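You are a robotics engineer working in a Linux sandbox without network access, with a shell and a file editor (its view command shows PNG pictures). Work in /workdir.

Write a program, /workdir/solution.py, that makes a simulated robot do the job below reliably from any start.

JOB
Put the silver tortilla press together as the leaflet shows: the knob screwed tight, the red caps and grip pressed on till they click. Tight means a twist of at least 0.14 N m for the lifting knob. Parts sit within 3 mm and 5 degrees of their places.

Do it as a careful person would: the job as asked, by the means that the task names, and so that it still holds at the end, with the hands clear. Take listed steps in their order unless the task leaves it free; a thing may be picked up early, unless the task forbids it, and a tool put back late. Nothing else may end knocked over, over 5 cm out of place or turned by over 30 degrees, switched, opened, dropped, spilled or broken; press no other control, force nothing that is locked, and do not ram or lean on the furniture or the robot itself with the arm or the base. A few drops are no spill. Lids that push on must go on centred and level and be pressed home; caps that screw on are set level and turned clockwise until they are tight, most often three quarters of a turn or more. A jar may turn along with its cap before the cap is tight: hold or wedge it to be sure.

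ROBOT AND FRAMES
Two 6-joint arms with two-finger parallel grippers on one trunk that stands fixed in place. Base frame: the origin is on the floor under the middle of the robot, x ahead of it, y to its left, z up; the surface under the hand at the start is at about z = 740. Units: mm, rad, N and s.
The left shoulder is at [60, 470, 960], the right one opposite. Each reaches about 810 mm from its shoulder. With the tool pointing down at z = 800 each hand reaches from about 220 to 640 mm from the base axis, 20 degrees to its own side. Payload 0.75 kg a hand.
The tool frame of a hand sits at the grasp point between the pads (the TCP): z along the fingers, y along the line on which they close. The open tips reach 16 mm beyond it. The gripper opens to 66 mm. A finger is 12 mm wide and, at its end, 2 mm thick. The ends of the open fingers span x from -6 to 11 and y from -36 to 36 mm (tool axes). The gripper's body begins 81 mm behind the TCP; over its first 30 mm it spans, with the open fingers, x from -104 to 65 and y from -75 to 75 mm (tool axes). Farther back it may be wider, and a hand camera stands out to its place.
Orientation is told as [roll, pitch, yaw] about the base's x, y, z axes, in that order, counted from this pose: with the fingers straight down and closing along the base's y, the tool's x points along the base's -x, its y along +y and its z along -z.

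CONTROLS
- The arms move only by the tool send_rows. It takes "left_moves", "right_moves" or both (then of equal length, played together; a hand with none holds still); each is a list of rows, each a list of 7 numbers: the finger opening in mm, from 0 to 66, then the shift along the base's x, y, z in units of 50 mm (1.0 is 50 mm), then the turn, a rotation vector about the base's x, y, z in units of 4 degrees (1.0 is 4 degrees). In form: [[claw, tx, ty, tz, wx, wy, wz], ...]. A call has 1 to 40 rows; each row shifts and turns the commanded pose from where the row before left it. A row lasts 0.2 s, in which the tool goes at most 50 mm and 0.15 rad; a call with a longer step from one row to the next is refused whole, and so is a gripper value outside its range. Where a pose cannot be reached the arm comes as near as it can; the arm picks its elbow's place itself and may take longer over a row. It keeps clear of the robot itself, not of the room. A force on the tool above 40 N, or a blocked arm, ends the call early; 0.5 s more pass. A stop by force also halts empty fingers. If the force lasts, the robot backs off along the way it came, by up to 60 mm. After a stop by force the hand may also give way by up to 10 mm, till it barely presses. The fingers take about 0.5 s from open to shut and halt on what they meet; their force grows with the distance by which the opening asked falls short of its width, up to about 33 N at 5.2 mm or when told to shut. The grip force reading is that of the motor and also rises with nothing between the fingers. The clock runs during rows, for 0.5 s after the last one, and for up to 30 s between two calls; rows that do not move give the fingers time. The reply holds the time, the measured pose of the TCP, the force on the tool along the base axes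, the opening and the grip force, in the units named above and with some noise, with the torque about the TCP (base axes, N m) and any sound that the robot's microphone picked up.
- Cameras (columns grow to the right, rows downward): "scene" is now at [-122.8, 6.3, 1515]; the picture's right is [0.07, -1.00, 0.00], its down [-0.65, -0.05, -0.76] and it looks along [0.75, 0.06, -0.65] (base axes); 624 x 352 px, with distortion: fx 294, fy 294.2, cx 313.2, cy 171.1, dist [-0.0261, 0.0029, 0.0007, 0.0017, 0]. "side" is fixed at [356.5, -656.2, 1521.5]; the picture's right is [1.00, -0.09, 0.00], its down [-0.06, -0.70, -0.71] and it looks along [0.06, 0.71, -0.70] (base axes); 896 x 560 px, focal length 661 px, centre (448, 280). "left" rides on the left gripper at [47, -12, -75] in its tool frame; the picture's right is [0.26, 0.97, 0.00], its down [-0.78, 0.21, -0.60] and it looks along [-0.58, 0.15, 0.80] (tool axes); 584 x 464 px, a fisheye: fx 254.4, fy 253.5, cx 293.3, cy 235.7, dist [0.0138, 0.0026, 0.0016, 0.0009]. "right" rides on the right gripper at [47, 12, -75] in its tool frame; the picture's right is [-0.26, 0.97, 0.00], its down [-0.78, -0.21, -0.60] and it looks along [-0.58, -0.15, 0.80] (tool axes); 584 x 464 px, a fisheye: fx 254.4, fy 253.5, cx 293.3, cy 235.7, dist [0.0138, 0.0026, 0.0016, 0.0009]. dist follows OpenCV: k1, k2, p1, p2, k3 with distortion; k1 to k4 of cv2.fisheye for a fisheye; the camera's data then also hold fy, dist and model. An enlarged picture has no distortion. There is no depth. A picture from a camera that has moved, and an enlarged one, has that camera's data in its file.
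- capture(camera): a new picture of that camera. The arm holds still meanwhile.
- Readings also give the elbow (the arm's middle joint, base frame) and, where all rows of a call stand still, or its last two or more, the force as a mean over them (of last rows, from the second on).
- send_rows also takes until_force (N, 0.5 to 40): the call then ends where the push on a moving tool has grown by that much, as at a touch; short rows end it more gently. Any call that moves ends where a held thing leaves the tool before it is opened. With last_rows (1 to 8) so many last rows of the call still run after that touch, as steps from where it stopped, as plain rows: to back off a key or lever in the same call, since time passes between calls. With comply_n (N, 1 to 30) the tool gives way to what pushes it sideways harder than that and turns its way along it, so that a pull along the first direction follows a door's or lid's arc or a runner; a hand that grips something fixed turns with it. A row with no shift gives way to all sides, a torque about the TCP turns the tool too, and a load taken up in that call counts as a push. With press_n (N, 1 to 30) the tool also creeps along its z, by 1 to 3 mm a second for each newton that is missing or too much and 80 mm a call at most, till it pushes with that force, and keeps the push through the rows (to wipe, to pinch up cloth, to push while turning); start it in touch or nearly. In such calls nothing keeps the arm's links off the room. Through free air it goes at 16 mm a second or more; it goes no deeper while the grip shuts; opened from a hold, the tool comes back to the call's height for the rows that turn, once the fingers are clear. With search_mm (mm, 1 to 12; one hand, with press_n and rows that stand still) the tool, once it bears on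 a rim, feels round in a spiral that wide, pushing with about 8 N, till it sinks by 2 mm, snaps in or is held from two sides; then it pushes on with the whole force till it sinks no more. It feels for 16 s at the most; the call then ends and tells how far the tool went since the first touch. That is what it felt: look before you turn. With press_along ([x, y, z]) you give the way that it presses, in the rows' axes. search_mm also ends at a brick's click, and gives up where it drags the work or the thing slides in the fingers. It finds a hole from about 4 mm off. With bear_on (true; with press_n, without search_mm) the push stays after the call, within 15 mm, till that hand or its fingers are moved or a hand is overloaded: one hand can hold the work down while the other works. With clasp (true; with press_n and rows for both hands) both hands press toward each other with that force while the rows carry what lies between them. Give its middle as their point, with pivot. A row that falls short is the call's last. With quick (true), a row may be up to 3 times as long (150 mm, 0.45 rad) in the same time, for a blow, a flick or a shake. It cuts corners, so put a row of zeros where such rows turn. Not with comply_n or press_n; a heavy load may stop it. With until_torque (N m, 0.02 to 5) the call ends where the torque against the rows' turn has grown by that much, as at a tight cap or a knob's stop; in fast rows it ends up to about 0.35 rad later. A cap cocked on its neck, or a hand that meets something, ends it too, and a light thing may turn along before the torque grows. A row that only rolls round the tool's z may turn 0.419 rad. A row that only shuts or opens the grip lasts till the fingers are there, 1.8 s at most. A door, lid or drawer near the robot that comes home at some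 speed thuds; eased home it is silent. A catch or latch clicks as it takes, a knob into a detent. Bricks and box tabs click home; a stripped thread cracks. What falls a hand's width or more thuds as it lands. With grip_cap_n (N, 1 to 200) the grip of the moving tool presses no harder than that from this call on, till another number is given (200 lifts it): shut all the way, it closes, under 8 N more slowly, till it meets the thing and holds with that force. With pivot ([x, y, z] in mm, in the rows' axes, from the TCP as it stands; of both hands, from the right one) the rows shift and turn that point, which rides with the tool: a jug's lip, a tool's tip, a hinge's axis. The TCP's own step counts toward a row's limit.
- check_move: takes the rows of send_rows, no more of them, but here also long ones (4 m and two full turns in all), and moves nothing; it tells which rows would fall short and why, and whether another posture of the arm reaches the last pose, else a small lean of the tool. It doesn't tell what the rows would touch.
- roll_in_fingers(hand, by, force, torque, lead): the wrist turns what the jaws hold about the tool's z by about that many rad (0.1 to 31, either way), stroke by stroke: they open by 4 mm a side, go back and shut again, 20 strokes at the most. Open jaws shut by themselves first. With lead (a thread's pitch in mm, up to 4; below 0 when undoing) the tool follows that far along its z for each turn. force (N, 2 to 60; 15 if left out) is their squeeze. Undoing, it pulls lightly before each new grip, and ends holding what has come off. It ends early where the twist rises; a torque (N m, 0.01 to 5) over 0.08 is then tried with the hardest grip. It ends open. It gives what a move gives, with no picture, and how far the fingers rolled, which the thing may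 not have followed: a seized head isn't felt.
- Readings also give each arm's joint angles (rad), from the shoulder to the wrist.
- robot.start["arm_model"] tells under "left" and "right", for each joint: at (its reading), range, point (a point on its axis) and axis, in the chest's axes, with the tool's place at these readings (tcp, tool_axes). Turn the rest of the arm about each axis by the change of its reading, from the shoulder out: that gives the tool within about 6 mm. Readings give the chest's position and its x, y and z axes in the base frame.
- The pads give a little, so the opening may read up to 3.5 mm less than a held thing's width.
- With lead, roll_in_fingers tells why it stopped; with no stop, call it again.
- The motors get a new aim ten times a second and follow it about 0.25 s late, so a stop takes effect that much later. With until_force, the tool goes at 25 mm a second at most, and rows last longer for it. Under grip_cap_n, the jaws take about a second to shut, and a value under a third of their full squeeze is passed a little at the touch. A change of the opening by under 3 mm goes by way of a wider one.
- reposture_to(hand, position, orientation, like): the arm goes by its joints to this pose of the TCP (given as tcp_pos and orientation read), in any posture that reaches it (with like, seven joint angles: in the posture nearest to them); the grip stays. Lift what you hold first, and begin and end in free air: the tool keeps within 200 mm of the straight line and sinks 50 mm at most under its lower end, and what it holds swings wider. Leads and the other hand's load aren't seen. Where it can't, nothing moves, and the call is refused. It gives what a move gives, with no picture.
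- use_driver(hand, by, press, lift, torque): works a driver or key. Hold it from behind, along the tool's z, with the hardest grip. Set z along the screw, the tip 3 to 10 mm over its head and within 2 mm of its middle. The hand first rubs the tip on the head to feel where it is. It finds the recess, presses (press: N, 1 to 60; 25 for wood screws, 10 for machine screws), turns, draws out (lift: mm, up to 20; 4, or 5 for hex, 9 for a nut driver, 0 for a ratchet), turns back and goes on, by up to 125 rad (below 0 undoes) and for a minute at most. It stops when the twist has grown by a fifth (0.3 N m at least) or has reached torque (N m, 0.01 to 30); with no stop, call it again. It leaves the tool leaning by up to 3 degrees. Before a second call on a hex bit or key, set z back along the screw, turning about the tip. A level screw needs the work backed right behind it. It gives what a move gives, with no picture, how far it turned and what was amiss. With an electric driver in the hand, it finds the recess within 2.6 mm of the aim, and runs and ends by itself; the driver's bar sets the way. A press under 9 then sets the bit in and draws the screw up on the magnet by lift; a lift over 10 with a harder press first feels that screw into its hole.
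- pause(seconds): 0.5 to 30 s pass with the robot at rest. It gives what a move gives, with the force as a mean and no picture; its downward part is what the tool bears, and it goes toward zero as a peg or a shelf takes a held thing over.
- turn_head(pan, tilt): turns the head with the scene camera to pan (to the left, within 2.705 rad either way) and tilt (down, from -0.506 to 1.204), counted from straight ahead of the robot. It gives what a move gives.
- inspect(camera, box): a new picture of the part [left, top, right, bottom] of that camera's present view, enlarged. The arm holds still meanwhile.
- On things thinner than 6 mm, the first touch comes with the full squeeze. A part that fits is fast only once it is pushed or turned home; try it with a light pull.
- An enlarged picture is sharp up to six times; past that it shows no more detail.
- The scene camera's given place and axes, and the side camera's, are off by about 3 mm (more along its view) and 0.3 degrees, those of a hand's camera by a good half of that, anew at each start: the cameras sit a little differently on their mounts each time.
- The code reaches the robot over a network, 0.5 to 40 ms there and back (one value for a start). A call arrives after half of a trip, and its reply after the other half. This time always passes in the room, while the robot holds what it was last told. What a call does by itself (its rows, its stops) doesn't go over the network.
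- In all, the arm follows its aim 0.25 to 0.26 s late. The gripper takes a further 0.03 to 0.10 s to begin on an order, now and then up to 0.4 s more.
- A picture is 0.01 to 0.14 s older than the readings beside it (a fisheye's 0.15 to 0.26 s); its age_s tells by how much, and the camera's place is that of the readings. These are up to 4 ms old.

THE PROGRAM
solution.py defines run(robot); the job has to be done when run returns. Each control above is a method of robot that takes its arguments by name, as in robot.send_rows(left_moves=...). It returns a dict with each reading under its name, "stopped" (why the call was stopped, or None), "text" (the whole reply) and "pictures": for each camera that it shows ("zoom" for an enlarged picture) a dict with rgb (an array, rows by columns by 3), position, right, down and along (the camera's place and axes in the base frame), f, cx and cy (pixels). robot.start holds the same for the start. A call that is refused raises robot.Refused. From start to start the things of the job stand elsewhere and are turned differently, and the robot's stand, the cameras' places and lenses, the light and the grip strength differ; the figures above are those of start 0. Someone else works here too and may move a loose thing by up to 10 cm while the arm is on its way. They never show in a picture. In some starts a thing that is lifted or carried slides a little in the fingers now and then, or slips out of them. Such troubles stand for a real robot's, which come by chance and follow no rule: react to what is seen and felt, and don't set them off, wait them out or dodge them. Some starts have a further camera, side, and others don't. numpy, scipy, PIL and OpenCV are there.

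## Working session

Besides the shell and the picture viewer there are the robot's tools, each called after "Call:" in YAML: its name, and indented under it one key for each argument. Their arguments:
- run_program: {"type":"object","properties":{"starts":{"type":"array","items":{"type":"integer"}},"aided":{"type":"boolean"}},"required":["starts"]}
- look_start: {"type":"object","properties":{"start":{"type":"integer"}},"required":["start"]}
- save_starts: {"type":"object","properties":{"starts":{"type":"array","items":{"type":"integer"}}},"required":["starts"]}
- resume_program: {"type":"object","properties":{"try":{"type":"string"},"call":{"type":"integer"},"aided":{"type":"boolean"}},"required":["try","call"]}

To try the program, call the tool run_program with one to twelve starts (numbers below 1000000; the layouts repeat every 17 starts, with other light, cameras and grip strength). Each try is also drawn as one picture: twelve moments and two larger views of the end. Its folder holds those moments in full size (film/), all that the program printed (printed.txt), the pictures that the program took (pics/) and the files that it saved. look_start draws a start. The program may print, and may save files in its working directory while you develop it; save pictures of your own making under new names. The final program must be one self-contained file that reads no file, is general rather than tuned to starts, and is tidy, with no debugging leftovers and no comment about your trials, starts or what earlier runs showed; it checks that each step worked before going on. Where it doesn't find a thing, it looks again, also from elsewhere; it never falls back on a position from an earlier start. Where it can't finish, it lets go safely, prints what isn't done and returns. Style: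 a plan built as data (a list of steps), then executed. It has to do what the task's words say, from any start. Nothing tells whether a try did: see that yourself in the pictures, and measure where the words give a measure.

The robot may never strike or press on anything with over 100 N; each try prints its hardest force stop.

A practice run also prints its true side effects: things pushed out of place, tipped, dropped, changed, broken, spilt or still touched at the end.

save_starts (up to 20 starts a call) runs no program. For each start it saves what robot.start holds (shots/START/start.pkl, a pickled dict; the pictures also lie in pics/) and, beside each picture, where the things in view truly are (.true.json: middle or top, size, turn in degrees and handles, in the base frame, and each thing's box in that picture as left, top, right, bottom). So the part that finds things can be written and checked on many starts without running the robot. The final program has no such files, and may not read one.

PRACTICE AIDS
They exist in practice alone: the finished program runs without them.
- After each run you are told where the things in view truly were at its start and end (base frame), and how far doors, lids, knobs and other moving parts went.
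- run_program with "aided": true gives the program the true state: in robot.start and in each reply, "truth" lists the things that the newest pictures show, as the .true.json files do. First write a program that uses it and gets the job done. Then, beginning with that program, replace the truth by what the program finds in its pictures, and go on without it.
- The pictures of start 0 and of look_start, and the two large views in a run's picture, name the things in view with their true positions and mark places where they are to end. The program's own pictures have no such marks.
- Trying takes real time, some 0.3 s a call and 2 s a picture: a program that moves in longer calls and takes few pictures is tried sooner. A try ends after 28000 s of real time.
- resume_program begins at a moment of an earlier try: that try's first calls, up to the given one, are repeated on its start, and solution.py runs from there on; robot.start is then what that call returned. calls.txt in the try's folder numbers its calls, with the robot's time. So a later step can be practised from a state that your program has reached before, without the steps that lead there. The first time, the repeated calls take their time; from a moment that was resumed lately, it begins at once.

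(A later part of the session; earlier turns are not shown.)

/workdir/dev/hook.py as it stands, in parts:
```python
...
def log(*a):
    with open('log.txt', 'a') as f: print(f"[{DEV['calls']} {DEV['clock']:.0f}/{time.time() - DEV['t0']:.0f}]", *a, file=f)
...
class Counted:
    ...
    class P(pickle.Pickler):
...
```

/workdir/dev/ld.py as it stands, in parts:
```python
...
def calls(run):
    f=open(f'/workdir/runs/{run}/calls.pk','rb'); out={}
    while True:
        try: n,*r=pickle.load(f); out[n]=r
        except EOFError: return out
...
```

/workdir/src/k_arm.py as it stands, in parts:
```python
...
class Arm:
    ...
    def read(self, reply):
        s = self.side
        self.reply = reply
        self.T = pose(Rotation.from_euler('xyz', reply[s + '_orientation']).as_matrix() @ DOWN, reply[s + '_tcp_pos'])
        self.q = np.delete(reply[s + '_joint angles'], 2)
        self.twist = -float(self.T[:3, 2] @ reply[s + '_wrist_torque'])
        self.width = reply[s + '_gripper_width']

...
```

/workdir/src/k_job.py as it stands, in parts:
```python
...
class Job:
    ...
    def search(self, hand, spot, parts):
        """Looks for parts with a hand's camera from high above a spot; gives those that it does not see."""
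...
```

View /workdir/runs/050_start105/film.png

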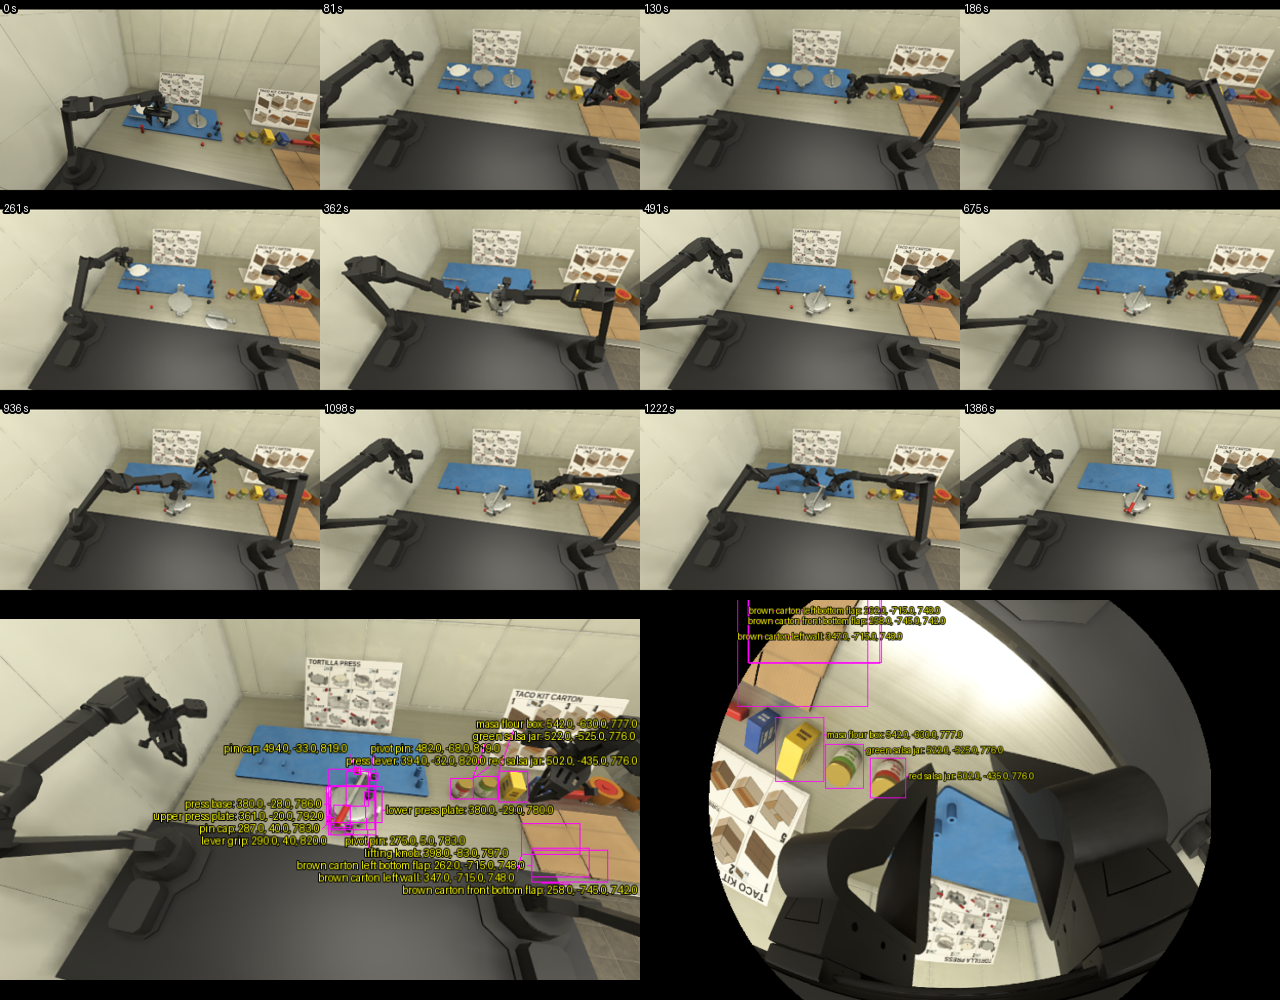

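```bash
cd /workdir; cat > dev/t42.py <<'E'
exec(open('/workdir/dev/ld.py').read())
import glob
np.set_printoptions(precision=2)
for run,ns in (('050_start100',(95,96,168,169)),('050_start105',(742,743,744,745,789,790,791,792))):
    C=calls(run)
    for n in ns:
        name,k,r=C[n]; s='right'
        rows=np.array(k.get(s+'_moves',[[0]*7]))
        print(run,n,name,'claw',rows[0,0],len(rows),'sum',(rows[:,1:4].sum(0)*50).round(1),r.get(s+'_tcp_pos'),r.get(s+'_orientation'),'F',r.get(s+'_contact_force'),'w',r.get(s+'_gripper_width'),str(r.get('stopped'))[:60])
E
python3 dev/t42.py; p(){ awk -v a=$2 -v b=$3 '{n=substr($1,2)+0; if(n>=a&&n<=b) print}' runs/050_start$1/log.txt | cut -c1-220; }; p 105 730 812
python3 - <<'E'
import glob,re
for d in sorted(glob.glob('/workdir/runs/0[45][0568]_start*')):
    try: L=open(d+'/log.txt').read().splitlines()
    except: continue
    step=None; P={}
    for l in L:
        if 'STEP' in l: step=l.split('STEP ')[1].split()[0]
        m=re.search(r'base ?\((-?\d+),(-?\d+),\d+ y(-?\d+)',l)
        if m and step in('3','9'): P.setdefault(step,[]).append([int(x) for x in m.groups()])
    o=[(s,v[-1][2]-v[0][2]) for s,v in P.items() if abs(v[-1][2]-v[0][2])>2]
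    if o: print(d[-11:],o)
E
```

```text
050_start100 95 send_rows claw 0.0 2 sum [-7.3 -4.1 -1. ] [259.0, -207.3, 762.9] [0.014, 0.759, -1.04] F [1.3, 1.1, 0.6] w 20.9 None
050_start100 96 send_rows claw 0.0 5 sum [  2.4   3.1 -16.7] [258.6, -207.1, 758.1] [0.031, 0.772, -1.019] F [-1.1, 0.5, 2.5] w 20.9 stopped in row 5 (right hand): the force on the tool passed 
050_start100 168 send_rows claw 0.0 2 sum [-0.9  1.1 -2. ] [291.9, -226.9, 766.6] [-0.014, -0.854, -1.546] F [-1.4, -4.0, 28.2] w 20.6 None
050_start100 169 send_rows claw 0.0 6 sum [  1.1   5.2 -19.5] [291.7, -226.8, 766.6] [-0.014, -0.854, -1.546] F [-1.6, -1.0, 2.4] w 20.6 stopped in row 4 (right hand): the force on the tool passed 
050_start105 742 send_rows claw 43.8 2 sum [2.4 2.5 1.6] [636.8, -345.3, 753.2] [0.0, 0.192, -1.88] F [-16.9, -7.3, 13.3] w 44.4 None
050_start105 743 send_rows claw 43.8 2 sum [-3.4  2.4 -5.5] [636.8, -345.3, 753.1] [0.0, 0.192, -1.88] F [-13.7, -8.4, 16.6] w 44.4 None
050_start105 744 send_rows claw 0.0 1 sum [0. 0. 0.] [637.4, -343.0, 753.3] [0.0, 0.2, -1.883] F [2.3, 1.0, 1.4] w 36.3 stopped in row 1 (right hand): the force on the tool passed 
050_start105 745 reposture_to claw 0 1 sum [0 0 0] [637.1, -343.2, 753.3] [-0.002, 0.2, -1.883] F [-1.5, -0.6, 6.2] w 36.3 None
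050_start105 789 send_rows claw 43.8 2 sum [-0.3  1.6 -1.5] [422.8, -317.0, 759.2] [0.004, -0.271, -1.587] F [-11.3, -9.3, 27.4] w 41.1 None
050_start105 790 send_rows claw 43.8 2 sum [ 0.   1.7 -1.1] [425.1, -316.1, 759.5] [0.009, -0.262, -1.548] F [-7.0, -9.0, 29.0] w 45.1 None
050_start105 791 send_rows claw 0.0 1 sum [0. 0. 0.] [425.0, -314.8, 760.5] [0.014, -0.255, -1.555] F [0.1, -0.6, 1.3] w 42.5 stopped in row 1 (right hand): the force on the tool passed 
050_start105 792 reposture_to claw 0 1 sum [0 0 0] [424.5, -315.3, 759.6] [0.012, -0.257, -1.554] F [-0.6, -0.8, 4.4] w 42.2 None
[730 1054/2345]  take right cap (643,-348,751 y70 t91) s-103 c5.8
[734 1062/2354]    look r 32 ok cap:0.79/40 (-5.7 -8.4 3.7) tool (2.8 2.9 -5.8 -0.4 -0.3 0.9) 
[738 1065/2359]    look r 3 ok cap:0.72/61 (-0.9 -1.2 4.0) tool (3.3 3.2 -9.0 -0.5 0.6 1.0) 
[744 1072/2365]   ! send_rows stopped: stopped in row 1 (right hand): the force on the tool passed its limit at 40 N (the readings are from after the stop); the commanded pose is now the measured one heard: None 
[747 1074/2368]   pinched w20.4 off (8.8 -1.9 -3.1 -0.2 0.7 -0.3)
[751 1078/2374]    look r 3 ok cap:0.79/42 (2.8 0.1 1.7) tool (3.3 3.2 -9.0 -0.5 0.6 1.0)  slip(3.7 0.1 1.8 0.2 -5.1 -1.3)
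[751 1078/2374]  put (417,-318,751 y90 t90)
[755 1083/2383]    look r 3 ok cap:0.84/41 (-0.3 0.2 0.1) tool (1.0 1.0 -2.7 -0.1 0.2 0.9)  slip(3.4 0.3 1.9 0.3 -4.6 -1.7)
[762 1090/2393]    look r 32 ok cap:0.89/60 (-0.9 -1.7 7.1) tool (2.1 1.8 -8.6 -0.2 0.7 0.9) 
[762 1090/2395]  take right cap (416,-317,750 y90 t90) s103 c3.6
[765 1099/2404]    look r 32 ok cap:0.87/61 (0.3 0.4 3.7) tool (0.4 0.4 -5.7 -0.0 -0.3 0.8) 
[765 1099/2404] TROUBLE the cap lies with its ends swapped @ press_on bring fetch hop pick take approach look check_stance
[771 1102/2418]  survey base(380,-26,740 y71 t1) grip(432,277,740 y17 t0) cap(416,-298,749 y-89 t89) drift (-2.7 -1.3 0.0)
[778 1114/2436]     pin slid (0.0 0.0 1.0 0.0 0.0 0.0)
[778 1114/2437]    look lr 32 ok base:0.51/490 upper:0.56/395 lower:0.62/160 lever:0.63/259 pin:0.84/33 pin:0.43/32 knob:0.80/95 cap:0.80/47 (-4.4 0.9 6.2) (-4.6 0.4 8.3) tool (4.5 0.1 -3.5 1.4 0.1 -0.4) (-1.9 0.4 -5.6 -
[778 1114/2437]   over; misfits upper(1.4 0.6) lower(1.1 0.8) lever(0.8 0.5) pin(1.1 0.2) pin(1.8 0.1) knob(0.4 0.1) cap(1.7 0.0)
[779 1123/2446]  take right cap (415,-299,749 y-89 t89) s103 c3.6
[782 1128/2452]    look r 32 ok cap:0.86/62 (-11.9 10.2 5.4) tool (3.4 -3.6 -5.4 0.2 0.9 0.7) 
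[785 1131/2456]    look r 3 ok cap:0.75/61 (3.0 -1.1 -3.1) tool (2.8 -3.3 -3.4 0.2 0.9 0.6) 
[791 1137/2462]   ! send_rows stopped: stopped in row 1 (right hand): the force on the tool passed its limit at 43 N (the readings are from after the stop); the commanded pose is now the measured one heard: None 
[794 1140/2465]   pinched w19.2 off (6.0 2.2 -3.2 -1.8 2.1 -0.7)
[798 1144/2472]    look r 3 ok cap:0.82/42 (4.4 -0.2 -4.7) tool (2.8 -3.3 -3.4 0.2 0.9 0.6)  slip(4.2 -0.2 -4.6 -0.1 0.8 -0.3)
[798 1144/2472]  put (304,81,751 y60 t90)
[802 1152/2486]    look r 3 ok cap:0.86/43 (0.0 -0.3 -0.1) tool (0.8 -1.0 -1.0 0.1 0.3 0.5)  slip(4.4 -0.4 -4.7 -0.2 0.0 -0.8)
[812 1162/2503]    look r 32 ok cap:0.78/62 (1.5 -6.9 3.0) tool (-0.5 1.5 -3.7 -0.4 1.0 0.7) 
045_start56 [('3', 3)]
045_start63 [('9', 3)]
046_start71 [('3', -7)]
048_start87 [('9', 6)]
50_start105 [('3', -22)]
```

```bash
cd /workdir; grep -A1 '!!!' /tmp/stress2.txt | head -0; grep -B1 '!!!' /tmp/stress2.txt | cut -c1-1800; p(){ awk -v a=$2 -v b=$3 '{n=substr($1,2)+0; if(n>=a&&n<=b) print}' runs/050_start$1/log.txt | cut -c1-200; }; p 91 735 1010 | grep -v 'push\|look lr 3 ok\|look rl 3 ok\|steer' | head -70
```

```text
== 213 (9): cpu 111 sim 137 looks 30  | L grip(357,125,-4) s0 c0.3 ->(379,684,30) | R cap(366,-39,15) s0 c0.3 ->(321,-196,30)[moved upper plate (555,-10,-90)->(476,-20,-86)] | L knob(330,-133,9 t180) s135 c2.5 ->(300,-3,-90 t90)[moved knob (303,-3,-93 t90)->(232,51,-69 t90)] | R knob(232,51,-69 t90) s-40 c1.9 ->(261,-236,45) | R cap(318,-199,30) s-40 c0.4 ->(320,164,-90) | R cap(385,-186,3) s40 c0.9 ->(260,164,105)
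 !!! there is no place to set the upper plate aside @ bring_near:290 park:264
--
== 233 (12): cpu 78 sim 635 looks 126  | R knob(416,-162,-3) s0 c0.3 ->(314,-226,45)[moved upper plate (569,-100,-90)->(587,-27,-89)] | R upper(587,-27,-89) s40 c1.2 drag(503,-98,-89)[moved upper plate (506,-97,-84)->(558,-140,-89)] | R upper(558,-140,-89) s15 c2.5 drag(428,-136,-89) ->(305,-344,30) | R pin(450,-235,-13) s-60 c0.4 ->(273,29,-60 t83) | L pin(268,26,-60 t83) s90 c0.3 ->(432,315,90 t83) | R pin(510,-236,5) s-60 c0.4 ->(273,29,-60 t83) | L pin(272,32,-61 t83) s90 c0.3 ->(272,180,60 t83) | L base(438,107,-104) s-40 c0.3 | R base(403,35,-57) s40 c1.4 | L lower(616,449,99) s0 c0.4 =>c0.4 w | R upper(306,-340,37) s15 c0.4 =>c2.7 rho509 w | L pin(272,180,62 t83) s-75 c0.4 =>c0.5 w | R cap(707,-294,15) s-40 c1.2 =>c1.4 w | R knob(313,-223,48) s0 c0.3 =>c0.3 | L lever(498,475,179) s0 c0.3 | L pin(436,317,88 t83) s-75 c0.4 =>c0.3 w
 !!! no hand can pick up the cap @ press_on:400 bring:221 fetch:282 picks:218
[735 1082/2508]    look l 3 ok grip:0.74/76 (-0.6 0.2 -0.7) tool (1.7 0.4 -1.7 0.4 0.2 1.0)  slip(-0.8 0.4 -0.8 0.5 0.8 0.6)
[735 1082/2508]  put (281,168,752 y30 t90)
[738 1088/2517]    look l 3 ok grip:0.68/85 (0.6 1.0 -0.9) tool (0.5 0.2 -0.5 0.1 0.1 0.9)  slip(0.1 1.2 -1.5 0.3 -0.3 0.2)
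[745 1095/2527]    look l 32 ok grip:0.87/106 (-2.3 0.3 1.3) tool (1.4 0.6 -1.0 0.2 0.5 0.9) 
[745 1095/2527]  take left grip (280,167,752 y30 t90) s90 c0.3
[748 1102/2535]    look l 32 ok grip:0.91/89 (-10.4 0.8 5.1) tool (4.1 -0.1 -4.8 0.1 1.5 0.8) 
[751 1104/2539]    look l 3 ok grip:0.88/105 (1.2 -1.4 -2.4) tool (3.7 0.4 -2.7 0.0 2.0 0.8) 
[754 1108/2544]   pinched w23.2 off (1.1 1.4 0.6 0.3 -0.2 0.1)
[757 1111/2549]    look l 3 ok grip:0.85/85 (-1.4 -1.5 -1.3) tool (3.7 0.4 -2.7 0.0 2.0 0.8)  slip(-1.4 -1.5 -1.4 0.0 -0.0 -0.3)
[759 1118/2559]  straighten right lever s15 c1.9
[764 1124/2573]    look r 32 ok base:0.65/201 upper:0.71/149 lower:0.67/54 lever:0.65/115 pin:0.85/19 pin:0.68/25 knob:0.75/61 cap:0.00/0 cap:0.00/0 (4.4 -5.9 -5.4) tool (-0.9 2.0 3.7 -0.5 -2.0 -0.3) 
[767 1128/2581]    look r 3 ok base:0.65/160 upper:0.63/146 lower:0.69/53 lever:0.63/109 pin:0.78/12 pin:0.71/26 knob:0.60/32 cap:0.00/0 cap:0.00/0 (-0.2 0.8 -1.2) tool (-0.4 1.6 4.9 -0.7 -2.7 -0.4) 
[774 1133/2595]    look lr 32 ok base:0.61/205 upper:0.65/159 lower:0.69/79 lever:0.64/82 pin:0.65/27 pin:0.31/3 grip:0.64/92 knob:0.73/29 cap:0.00/0 cap:0.84/39 (0.4 1.4 -0.2) (-0.3 -11.9 -0.6) tool 
[774 1133/2595]     error (-9.4 -7.9 55.9) mid (-8.2 -8.9 55.8) base (391,-43,746 y89 t5)
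[778 1138/2609]     error (3.5 -2.9 41.1) mid (3.1 -2.7 41.1) base (391,-43,746 y89 t6)
[787 1146/2632]     error (0.1 1.5 36.4) mid (0.4 1.2 36.4) base (391,-43,746 y89 t6)
[793 1150/2646]     error (0.3 1.2 36.4) mid (0.8 1.1 36.4) base (391,-43,746 y89 t6)
[802 1158/2667]     error (2.5 2.6 35.3) mid (2.9 1.9 35.3) base (391,-42,746 y89 t6)
[811 1166/2688]     error (-3.4 4.4 36.1) mid (-3.2 4.8 36.1) base (391,-42,746 y89 t6)
[817 1170/2702]     error (0.2 2.0 36.4) mid (0.3 1.4 36.4) base (391,-42,746 y89 t6)
[826 1178/2721]     error (-2.9 2.8 36.1) mid (-2.7 2.9 36.1) base (391,-42,746 y89 t6)
[826 1178/2721] TROUBLE the grip does not slide home @ press_on insert
[831 1186/2736]  put (255,149,752 y-0 t90)
[834 1189/2741]    look l 3 ok grip:0.83/81 (0.2 0.3 2.7) tool (0.4 2.8 0.2 0.4 0.1 1.3)  slip(0.1 0.3 2.9 0.0 0.9 -0.0)
[842 1197/2752]    look l 32 ok grip:0.84/105 (0.1 -0.9 4.8) tool (-0.0 3.4 -3.9 0.4 0.9 1.3) 
[847 1203/2766]  survey base(393,-36,746 y89 t6) grip(255,149,752 y-0 t91) drift (7.0 3.5 0.0)
[847 1203/2768]  take left grip (255,149,752 y-0 t91) s75 c0.4
[851 1211/2775]    look l 32 ok grip:0.71/105 (-6.3 2.7 1.3) tool (2.5 -0.7 -2.0 0.2 1.0 1.0) 
[854 1214/2780]    look l 3 ok grip:0.63/105 (-0.4 -0.8 -1.5) tool (2.5 -0.4 -0.9 0.2 1.0 1.0) 
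[857 1218/2783]   pinched w21.2 off (-0.3 -0.7 1.0 0.3 -0.4 -0.2)
[860 1220/2788]    look l 3 ok grip:0.68/87 (0.7 -1.1 -2.1) tool (2.5 -0.4 -0.9 0.2 1.0 1.0)  slip(0.4 -1.7 -1.9 -0.5 1.3 1.9)
[861 1226/2796]  straighten right lever s0 c0.4
[865 1231/2810]    look r 32 ok base:0.62/192 upper:0.65/134 lower:0.65/27 lever:0.43/136 pin:0.00/0 pin:0.62/9 knob:0.63/77 cap:0.63/24 cap:0.00/0 (5.9 -14.2 -2.1) tool (-1.4 5.1 0.9 -1.3 -1.9 0.7) 
[869 1236/2817]    look r 3 ok base:0.62/132 upper:0.54/124 lower:0.63/18 lever:0.61/101 pin:0.00/0 pin:0.67/26 knob:0.63/49 cap:0.00/0 cap:0.00/0 (0.1 0.9 -0.7) tool (-0.9 4.9 1.3 -1.3 -2.5 0.6) 
[876 1241/2831]    look lr 32 ok base:0.62/251 upper:0.63/183 lower:0.66/76 lever:0.63/85 pin:0.88/40 pin:0.44/8 grip:0.54/78 knob:0.63/44 cap:0.00/0 cap:0.73/41 (0.2 0.5 -1.2) (0.9 -8.4 0.3) tool (1.
[876 1241/2831]     error (-7.3 1.7 53.8) mid (-7.5 3.3 53.8) base (393,-41,746 y88 t6)
[882 1248/2849]    look lr 15 FAIL base:0.60/241 upper:0.60/182 lower:0.64/73 lever:0.64/94 pin:0.85/43 pin:0.43/9 grip:0.59/75 knob:0.61/44 cap:0.00/0 cap:0.78/40 (0.0 0.0 0.0) (0.0 0.0 0.0) tool (1.
[882 1248/2849]     error (0.7 0.3 41.0) mid (0.6 -1.3 41.0) base (393,-41,746 y88 t6)
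[891 1257/2870]     error (-1.4 3.9 38.4) mid (-1.7 3.2 38.4) base (393,-41,746 y88 t6)
[900 1265/2890]     error (-0.5 1.0 36.3) mid (-0.3 0.5 36.3) base (393,-41,746 y88 t6)
[907 1270/2906]     error (0.7 1.2 36.2) mid (1.0 1.0 36.2) base (393,-41,746 y88 t6)
[916 1278/2931]    look lr 15 FAIL base:0.60/242 upper:0.62/180 lower:0.57/64 lever:0.62/89 pin:0.85/43 pin:0.41/9 grip:0.52/79 knob:0.61/43 cap:0.00/0 cap:0.74/43 (0.0 0.0 0.0) (0.0 0.0 0.0) tool (1.
[916 1278/2931]     error (-2.5 2.9 38.5) mid (-2.8 3.3 38.5) base (393,-41,746 y88 t6)
[923 1287/2953]     error (-0.6 6.4 38.4) mid (-0.4 6.4 38.4) base (393,-41,746 y88 t6)
[932 1295/2973]     error (-2.1 -1.1 37.0) mid (-1.5 -2.5 37.0) base (394,-41,746 y88 t6)
[932 1295/2973] TROUBLE the grip does not slide home @ press_on insert
[937 1303/2985]  put (313,148,752 y180 t90)
[940 1310/2994]    look l 3 ok grip:0.84/85 (1.4 -1.2 2.3) tool (0.5 1.5 -0.3 0.0 0.1 2.2)  slip(1.3 -1.3 2.4 -0.3 0.4 0.2)
[948 1319/3006]    look l 32 ok grip:0.76/105 (-2.5 -1.1 2.7) tool (1.9 1.3 -2.8 -0.1 0.1 2.3) 
[953 1324/3017]  survey base(395,-38,746 y89 t6) grip(314,148,752 y-179 t90) drift (7.8 2.1 0.0)
[953 1324/3020]  take left grip (314,148,752 y-179 t90) s-115 c0.4
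[957 1333/3027]    look l 32 ok grip:0.73/105 (-2.4 -1.2 3.0) tool (2.0 0.6 -3.1 -0.1 -0.2 1.8) 
[960 1336/3030]    look l 3 ok grip:0.73/104 (1.0 -0.5 -1.1) tool (1.4 0.8 -2.1 -0.1 -0.1 1.8) 
[964 1340/3034]   pinched w23.2 off (-0.0 -0.2 0.1 0.2 -0.1 0.0)
[967 1343/3038]    look l 3 ok grip:0.79/88 (-0.1 -0.3 0.7) tool (1.4 0.8 -2.1 -0.1 -0.1 1.8)  slip(-0.3 -0.3 0.4 -0.1 2.0 0.3)
[967 1343/3038]  put (316,133,752 y60 t90)
[970 1348/3045]    look l 3 ok grip:0.63/85 (0.8 0.9 1.3) tool (0.4 0.2 -0.6 -0.0 -0.0 1.6)  slip(0.2 0.7 1.3 -0.1 4.6 0.1)
[977 1356/3054]    look l 32 ok grip:0.84/106 (-0.3 0.5 2.4) tool (1.1 0.4 -2.7 0.0 -0.5 1.6) 
[977 1356/3054]  take left grip (316,133,752 y60 t89) s75 c0.4
[980 1363/3062]    look l 32 ok grip:0.73/105 (-5.5 3.2 3.2) tool (2.4 -1.0 -3.8 0.3 1.1 1.4) 
[983 1366/3065]    look l 3 ok grip:0.76/105 (0.3 -0.7 -1.7) tool (2.1 -0.8 -2.4 0.2 1.4 1.4) 
[989 1372/3072]   pinched w23.2 off (-2.0 1.3 -0.4 -0.1 0.0 -0.1)
[992 1375/3076]    look l 3 ok grip:0.81/89 (2.1 -0.8 -0.5) tool (2.1 -0.8 -2.4 0.2 1.4 1.4)  slip(2.4 -0.8 -0.8 0.0 -1.5 -0.1)
[993 1382/3085]  straighten right lever s0 c0.4
[997 1388/3095]    look r 32 ok base:0.62/207 upper:0.64/131 lower:0.61/19 lever:0.60/125 pin:0.00/0 pin:0.69/13 knob:0.73/77 cap:0.32/3 cap:0.00/0 (6.4 -11.8 -2.1) tool (-1.5 4.6 0.6 -1.1 -2.1 1.1) 
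[1002 1393/3104]    look r 3 ok base:0.66/146 upper:0.62/105 lower:0.68/25 lever:0.64/101 pin:0.00/0 pin:0.66/26 knob:0.61/51 cap:0.00/0 cap:0.00/0 (0.1 -0.3 -0.6) tool (-1.0 4.8 1.0 -1.1 -2.4 1.2) 
[1010 1399/3118]    look lr 32 ok base:0.61/260 upper:0.62/185 lower:0.66/73 lever:0.61/83 pin:0.85/45 pin:0.46/8 grip:0.62/87 knob:0.62/44 cap:0.00/0 cap:0.78/42 (-0.3 0.7 -1.5) (0.2 -8.7 -1.0) tool 
[1010 1399/3118]     error (-1.2 3.9 54.5) mid (-0.3 4.4 54.4) base (393,-41,746 y88 t6)
```

```bash
cd /workdir; ls; pgrep -af python; tail -n 15 /tmp/stress2.txt; cat dev/mk.sh; wc -l src/*.py
```

```text
__pycache__
dev
old
ov
pics
runs
shots
solution.py
src
start0
== 234 (13): cpu 109 sim 733 looks 152  | R grip(372,72,3) s-48 c0.4 ->(376,-202,120 t90)[moved upper plate (570,59,-90)->(491,83,-123)] | L upper(491,83,-123) s15 c1.8 drag(439,130,-123) ->(302,353,-30) | L base(574,273,-90) s-30 c0.7 | L base(561,225,-30) s30 c0.4[moved lower plate (627,524,93)->(615,451,93)] | L lower(615,451,93) s0 c0.4 =>c0.4 w | L upper(304,351,-32) s-15 c0.4 =>c0.4 rho458 w | R pin(452,-75,-13) s-60 c0.4 =>c1.4 w | R cap(447,-151,-9) s0 c0.6 ->(356,-48,60) | L cap(351,-47,62) s40 c1.3 =>c1.7 w | L knob(408,275,-178 t69) s-40 c1.7 ->(354,252,15) | L knob(356,251,13) s0 c0.3 =>c0.3 | L lever(498,630,179) s0 c0.3 | R pin(512,-75,-13) s-60 c0.5 =>c1.6 w | R cap(661,-172,-16) s40 c0.9 ->(296,-69,150) | L cap(295,-69,151) s20 c0.3 =>c0.9 w | R grip(376,-202,121 t90) s90 c0.4 [l lever y76 s15 c0.3] =>c1.5 w [l grip y0 s-90 c0.3]
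The tortilla press is put together.
== 235 (14): cpu 44 sim 747 looks 161  | R cap(434,-45,11) s-20 c0.4 ->(302,-255,45) | R cap(444,-94,-10) s0 c0.3 ->(362,-255,30) | R upper(577,-130,-90) s30 c2.0 drag(490,-155,-90) ->(292,-397,150) | R pin(458,-265,-7) s-48 c0.4 ->(382,220,-120 t83) | R pin(517,-265,10) s-60 c0.4 ->(282,20,-60 t83) | L pin(281,18,-57 t83) s90 c0.3 ->(227,125,30 t83) | L base(582,84,-90) s0 c0.8 | L lower(642,372,106) s0 c0.5 =>c0.4 w[moved upper plate (293,-395,152)->(332,-358,156)] | R upper(332,-358,156) s15 c0.4 =>c0.7 rho492 w | L pin(226,124,26 t83) s-75 c0.4 =>c0.3 w | R cap(298,-259,45) s-40 c0.4 =>c1.1 w | R knob(702,-313,-1) s40 c0.8 ->(322,-215,135) | R knob(318,-216,136) s0 c0.3 =>c0.3 | L lever(507,444,180) s15 c0.4 | L pin(384,214,-118 t83) s-75 c0.4 =>c0.3 w | R cap(363,-252,27) s40 c1.0 =>c0.8 w | L grip(426,362,2) s-60 c0.4 ->(362,206,90 t90) | L grip(360,209,93 t90) s90 c0.4 [r lever y79 s0 c0.4] =>c1.5 w [r grip y0 s115 c0.4]
The tortilla press is put together.
== 236 (15): cpu 60 sim 854 looks 182  | L grip(376,260,-9) s48 c0.9 ->(350,258,-90 t90) | R knob(361,-146,1) s0 c0.3 ->(353,-201,45) | R cap(423,-83,-14) s48 c0.9 ->(293,-210,90 t90) | R upper(567,-53,-90) s40 c2.8 drag(437,-63,-65) ->(291,38,0) | L upper(291,38,-7) s-15 c0.4 ->(289,340,180) | R pin(509,-188,9) s-60 c0.4 ->(291,34,-60 t83) | L pin(288,33,-60 t83) s90 c0.3 ->(428,360,90 t83) | R pin(449,-189,7) s-60 c0.4 ->(291,34,-60 t83) | L pin(290,37,-61 t83) s90 c0.3 ->(387,694,-60 t83) | L base(570,162,-90) s-15 c0.5 | L lower(660,450,-90) s-15 c0.5 =>c0.6 w | L upper(288,339,-177) s30 c1.4 =>c5.7 rho528 w | L pin(425,360,91 t83) s-75 c0.4 =>c0.3 w | R cap(290,-212,94 t90) s90 c0.4 ->(285,-177,-30 t90)[moved cap (282,-180,-29 t90)->(276,-116,-26 t90)] | R cap(276,-116,-26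 t90) s90 c0.3 ->(293,-192,-90 t90) | R cap(291,-191,-92 t90) s48 c1.2 =>c3.1 w[moved knob (351,-200,46)->(306,-282,70)] | R knob(306,-282,70) s0 c0.3 =>c1.0 | L lever(493,519,180) s0 c0.3 | L pin(396,691,-58 t83) s-75 c0.4 =>c0.3 w | R cap(723,-198,13) s-48 c1.9 =>c2.1 w | L grip(349,255,-85 t90) s90 c0.3 [r lever y79 s0 c0.4] =>c0.9 w [l grip y0 s115 c0.4]
The tortilla press is put together.
== 237 (16): cpu 71 sim 801 looks 173  | L grip(539,287,-7) s-48 c0.4 ->(398,244,-120 t90) | L knob(398,70,0) s0 c0.3 ->(298,189,-45)[moved cap (398,-138,10)->(379,-74,13)] | R cap(379,-74,13) s0 c0.3 ->(361,-210,45)[moved upper plate (615,-43,-90)->(542,-17,-96)] | R upper(542,-17,-96) s40 c1.0 drag(491,-65,-71) | R upper(487,-64,-69) s15 c2.0 drag(407,-105,-69) ->(312,-309,30) | R pin(556,-180,10) s-60 c0.5 ->(280,24,-60 t83) | L pin(274,22,-59 t83) s90 c0.3 ->(318,235,60 t83) | R pin(496,-179,9) s-60 c0.4 ->(280,24,-60 t83) | L pin(279,24,-63 t83) s90 c0.3 ->(397,350,90 t83) | L base(618,171,-90) s0 c0.3 | L lower(714,522,68) s15 c0.8 =>c0.6 w | R upper(309,-305,23) s30 c0.4 =>c3.2 rho509 w | L pin(321,236,61 t83) s-75 c0.4 =>c0.3 w | R cap(359,-207,45) s-40 c0.4 =>c1.4 w | L knob(299,192,-44) s0 c0.3 =>c0.3 | L lever(542,531,180) s0 c0.3 | L pin(397,351,91 t83) s-75 c0.4 =>c0.3 w | R cap(520,-236,-12) s0 c0.3 ->(341,-190,45) | R cap(342,-185,42) s-40 c0.4 =>c1.2 w | L grip(401,241,-121 t90) s90 c0.3 [r lever y79 s0 c0.3] =>c1.0 w [r grip y0 s115 c0.4]
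The tortilla press is put together.
== 238 (0): cpu 51 sim 823 looks 179  | R cap(361,-189,-12) s0 c0.3 ->(358,-223,30) | R cap(463,-166,6) s0 c0.3 ->(298,-223,45) | R upper(573,-117,-90) s30 c2.2 drag(468,-151,-90) ->(318,-362,180) | R pin(454,-254,-10) s-40 c0.4 ->(296,257,-90 t83) | R pin(514,-254,5) s-60 c0.4 ->(277,31,-60 t83) | L pin(278,31,-56 t83) s90 c0.3 ->(357,137,90 t83) | L base(563,126,-74) s-15 c1.8 | L lower(674,458,65) s15 c0.5 =>c0.6 w | R upper(317,-362,-179) s30 c0.8 =>c1.7 rho496 w | L pin(296,257,-86 t83) s-75 c0.8 =>c0.5 w[moved cap (296,-222,44)->(293,-162,40)] | R cap(293,-162,40) s0 c0.3 ->(298,-223,45)[moved cap (301,-224,42)->(352,-189,29)] | R cap(352,-189,29) s0 c0.3 ->(298,-223,45) | R cap(300,-227,44) s-40 c0.4 =>c1.1 w | R knob(688,-305,0) s-40 c0.7 ->(358,-283,120) | R knob(355,-285,116) s0 c0.3 =>c0.3 | L lever(501,461,180) s0 c0.3 | L pin(356,132,90 t83) s-75 c0.3 =>c0.3 w | R cap(354,-224,33) s40 c0.7 =>c0.8 w | L grip(434,378,3) s-20 c0.3 ->(237,-123,75) | R grip(236,-124,75) s75 c3.3 [l lever y76 s15 c0.4] =>c1.6 w [r grip y0 s115 c0.4]
The tortilla press is put together.
== 239 (1): cpu 61 sim 777 looks 165  | L grip(362,159,3) s48 c0.9 ->(303,290,-90 t90)[moved knob (378,34,3)->(364,-48,26)] | L knob(364,-48,26) s20 c0.3 ->(443,231,-75) | R cap(378,-128,-5) s0 c0.3 ->(344,-189,45) | R upper(559,-63,-90) s30 c2.9 drag(457,-104,-65) ->(305,-309,180) | R pin(500,-198,7) s-60 c0.4 ->(284,25,-60 t83) | L pin(289,25,-59 t83) s90 c0.3 ->(422,351,90 t83) | R pin(440,-198,9) s-60 c0.4 ->(284,25,-60 t83) | L pin(285,29,-62 t83) s90 c0.3 ->(367,651,-30 t83) | L base(563,152,-90) s-15 c0.6[moved lower plate (631,348,-175)->(611,301,-176)] | L lower(611,301,-176) s0 c0.5 =>c0.4 w | R upper(305,-305,166) s15 c0.3 =>c6.1 rho536 w | L pin(425,357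,84 t83) s-75 c0.4 =>c0.3 w | R cap(347,-192,46) s-40 c1.1 =>c1.4 w | L knob(448,234,-74) s0 c0.3 =>c0.3 | L lever(488,511,179) s0 c0.3 | L pin(369,652,-32 t83) s-75 c0.4 =>c0.3 w | R cap(534,-278,10) s-20 c0.4 =>c2.7 w | L grip(303,290,-89 t90) s90 c0.3 [r lever y79 s0 c0.4] =>c0.9 w [r grip y0 s115 c0.4]
The tortilla press is put together.
== 240 (2): cpu 102 sim 906 looks 196  | L grip(631,300,-15) s48 c0.9 ->(357,243,90 t90) | L knob(351,118,-0) s0 c0.3 ->(297,202,-45) | R cap(487,-23,-17) s-40 c0.4 ->(361,-205,120 t90) | R upper(625,-41,-94) s40 c1.9 drag(484,-93,-94)[moved upper plate (484,-95,-94)->(543,-56,-110)] | L knob(293,204,-43) s0 c0.3 ->(297,282,-45)[moved upper plate (543,-56,-110)->(597,-18,-103)] | R upper(597,-18,-103) s50 c4.0 drag(496,-61,-78) | R upper(497,-64,-76) s30 c1.9 drag(434,-95,-76) ->(297,-298,0) | R pin(513,-191,10) s-60 c0.4 ->(277,37,-60 t83) | L pin(281,32,-63 t83) s90 c0.3 ->(242,183,30 t83) | R pin(453,-191,12) s-60 c0.4 ->(277,37,-60 t83) | L pin(278,35,-58 t83) s90 c0.3 ->(437,363,90 t83) | L base(577,163,-90) s-15 c0.7 | L lower(633,468,100) s0 c0.5 =>c0.4 w | R upper(296,-296,-2) s30 c0.8 =>c6.0 rho529 w | L pin(244,183,30 t83) s-75 c0.4 =>c0.3 w | R cap(364,-205,119 t90) s60 c1.6 ->(277,-118,135) | R cap(277,-116,138) s-40 c0.4 =>c1.4 w | L knob(297,283,-41) s0 c0.3 =>c0.3 | L lever(501,525,180) s0 c0.3 | L pin(435,358,90 t83) s-75 c0.4 =>c0.3 w | R cap(453,-267,-10 t180) s150 c0.5 ->(377,-318,-45 t180) | R cap(377,-322,-43 t180) s-135 c1.2 ->(317,-187,90 t90) | R cap(319,-187,90 t90) s90 c0.4 ->(317,-169,-90 t90) | R cap(318,-170,-95 t90) s48 c0.9 =>c1.8 w | L grip(356,242,89 t90) s90 c0.3 [r lever y79 s0 c0.4] =>c0.9 w [l grip y0 s115 c0.4]
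The tortilla press is put together.
== 241 (3): cpu 36 sim 704 looks 150  | R knob(484,-224,-8) s0 c0.3 ->(412,-248,30) | R cap(410,-174,13) s-40 c0.4 ->(308,131,-75) | R upper(627,-141,-89) s40 c2.2 drag(520,-166,-89) ->(314,-348,180) | L base(614,102,91) s-15 c0.3 | L lower(688,343,-89) s-15 c0.8 =>c0.6 w[moved upper plate (312,-349,-179)->(341,-405,-167)][moved upper plate (341,-405,-167)->(330,-354,-158)] | R upper(330,-354,-158) s-30 c0.4 =>c1.3 rho496 w | R pin(508,-280,9) s-60 c0.5 =>c1.1 w | L cap(308,131,-77) s40 c0.6 =>c1.5 w | R knob(411,-248,31) s0 c0.3 =>c0.3 | L lever(549,436,-179) s0 c0.3 ->(336,153,150) | R lever(333,151,151) s-30 c4.2 | R pin(568,-279,8) s-60 c0.5 =>c1.1 w | R cap(645,-330,-106 t90) s-75 c3.1 ->(240,50,-0 t90) | L cap(240,48,4 t90) s-48 c1.7 =>c2.2 w | L grip(432,277,-6) s75 c2.3 [r lever y79 s0 c0.4] =>c0.7 w [r grip y0 s-90 c0.3]
#!/bin/bash
# mk.sh [dev files...]: builds solution.py from src (+ dev hooks if any file is given)
cd /workdir && python3 - "$@" <<'P'
import sys,os
mods='geom cam solid fit kin arm parts kinds room hand find look plan haul job steps'.split()
t='\n\n'.join(open(f'src/k_{m}.py').read() for m in mods if os.path.exists(f'src/k_{m}.py'))
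for f in sys.argv[1:]:
    if f.endswith('.pkl'):
        import base64; t+='\nimport base64\nSTATE=pickle.loads(base64.b64decode(%r))\n'%base64.b64encode(open(f,'rb').read())
    else: t+='\n\n'+open(f).read()
open('solution.py','w').write(t)
P
python3 -m py_compile solution.py
   151 src/k_arm.py
   104 src/k_cam.py
   210 src/k_find.py
   230 src/k_fit.py
    84 src/k_geom.py
   184 src/k_hand.py
   140 src/k_haul.py
   337 src/k_job.py
    63 src/k_kin.py
    76 src/k_kinds.py
   128 src/k_look.py
    93 src/k_parts.py
   301 src/k_plan.py
   177 src/k_room.py
   165 src/k_solid.py
   529 src/k_steps.py
  2972 total
```

```bash
cd /workdir; kill 16415; dev/mk.sh; wc -l solution.py; grep -nE "open\(|pickle|DEV|truth|debug|TODO|start [0-9]|run 0|trial" solution.py; grep -n "print(" solution.py; grep -n "^import\|^from" solution.py; python3 -m pyflakes solution.py 2>&1 | head; cp solution.py old/solution_final_051.py; sed -n 1,40p solution.py
```

```text
3002 solution.py
543:        trial = swung(body, w)
544:        scores = sweep_scores(view, eye, trial, blockers, shifts, level)
548:            found.append((scores[i], shifted(trial.T, shifts[i])))
565:                trial = Frame(inv(loose.T) @ T, parent=loose, solid=body.solid)
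566:                for m in fit([(view, eye)], [trial], blockers, 1.5 * step, 0.4):
567:                    away = norm(apply(trial.world, body.solid.centre) - middle)
568:                    merit = trial.score * m.count / (m.count + 25) - 0.04 * (away / 30) ** 2
570:                    if best[1] is m and trial.score * m.count / (m.count + 8) - 0.04 * (away / 30) ** 2 > body.kind.score:
1366:    """Copies of the parts that ride on a part, placed on a trial frame of it."""
1598:        trial = swung(part, yaw * axes[:, 2])
1599:        scores = sum(sweep_scores(view, Frame(camera.world), trial, blockers, np.outer(slides, axes @ along), 1)
2998:            print(f'Could not {name}: {reason}.')
2999:            print('Not done: ' + '; '.join(name for name, _, _ in PLAN[i:]) + '.')
3002:    print('The tortilla press is put together.')
7:from contextlib import suppress
8:from functools import cache
10:import cv2
11:import numpy as np
12:from scipy.optimize import linprog
13:from scipy.spatial import ConvexHull
14:from scipy.spatial.distance import cdist
15:from scipy.spatial.transform import Rotation
python3.13: No module named pyflakes
"""Puts the tortilla press together with two arms.

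The head's camera finds the parts by their edges; the hands' cameras then measure fingers and parts against each
other at every grasp and fit. PLAN, near the end, lists the steps. Each step checks its result and, after trouble,
is tried again from a new survey of the bench. Units are mm, rad and N; poses are 4 x 4 matrices.
"""
from contextlib import suppress
from functools import cache

import cv2
import numpy as np
from scipy.optimize import linprog
from scipy.spatial import ConvexHull
from scipy.spatial.distance import cdist
from scipy.spatial.transform import Rotation

# ---- Geometry ----

X, Y, Z = np.eye(3)
DOWN = np.diag([-1.0, 1.0, -1.0])


def vec(*a):
    return np.array(a, float)


def unit(v):
    v = np.asarray(v, float)
    return v / (np.linalg.norm(v, axis=-1, keepdims=True) + 1e-12)


def norm(v):
    return float(np.linalg.norm(v))


def rot(w):
    x, y, z = w
    a = (x * x + y * y + z * z) ** 0.5
    if a < 1e-12:
        return np.eye(3)
```

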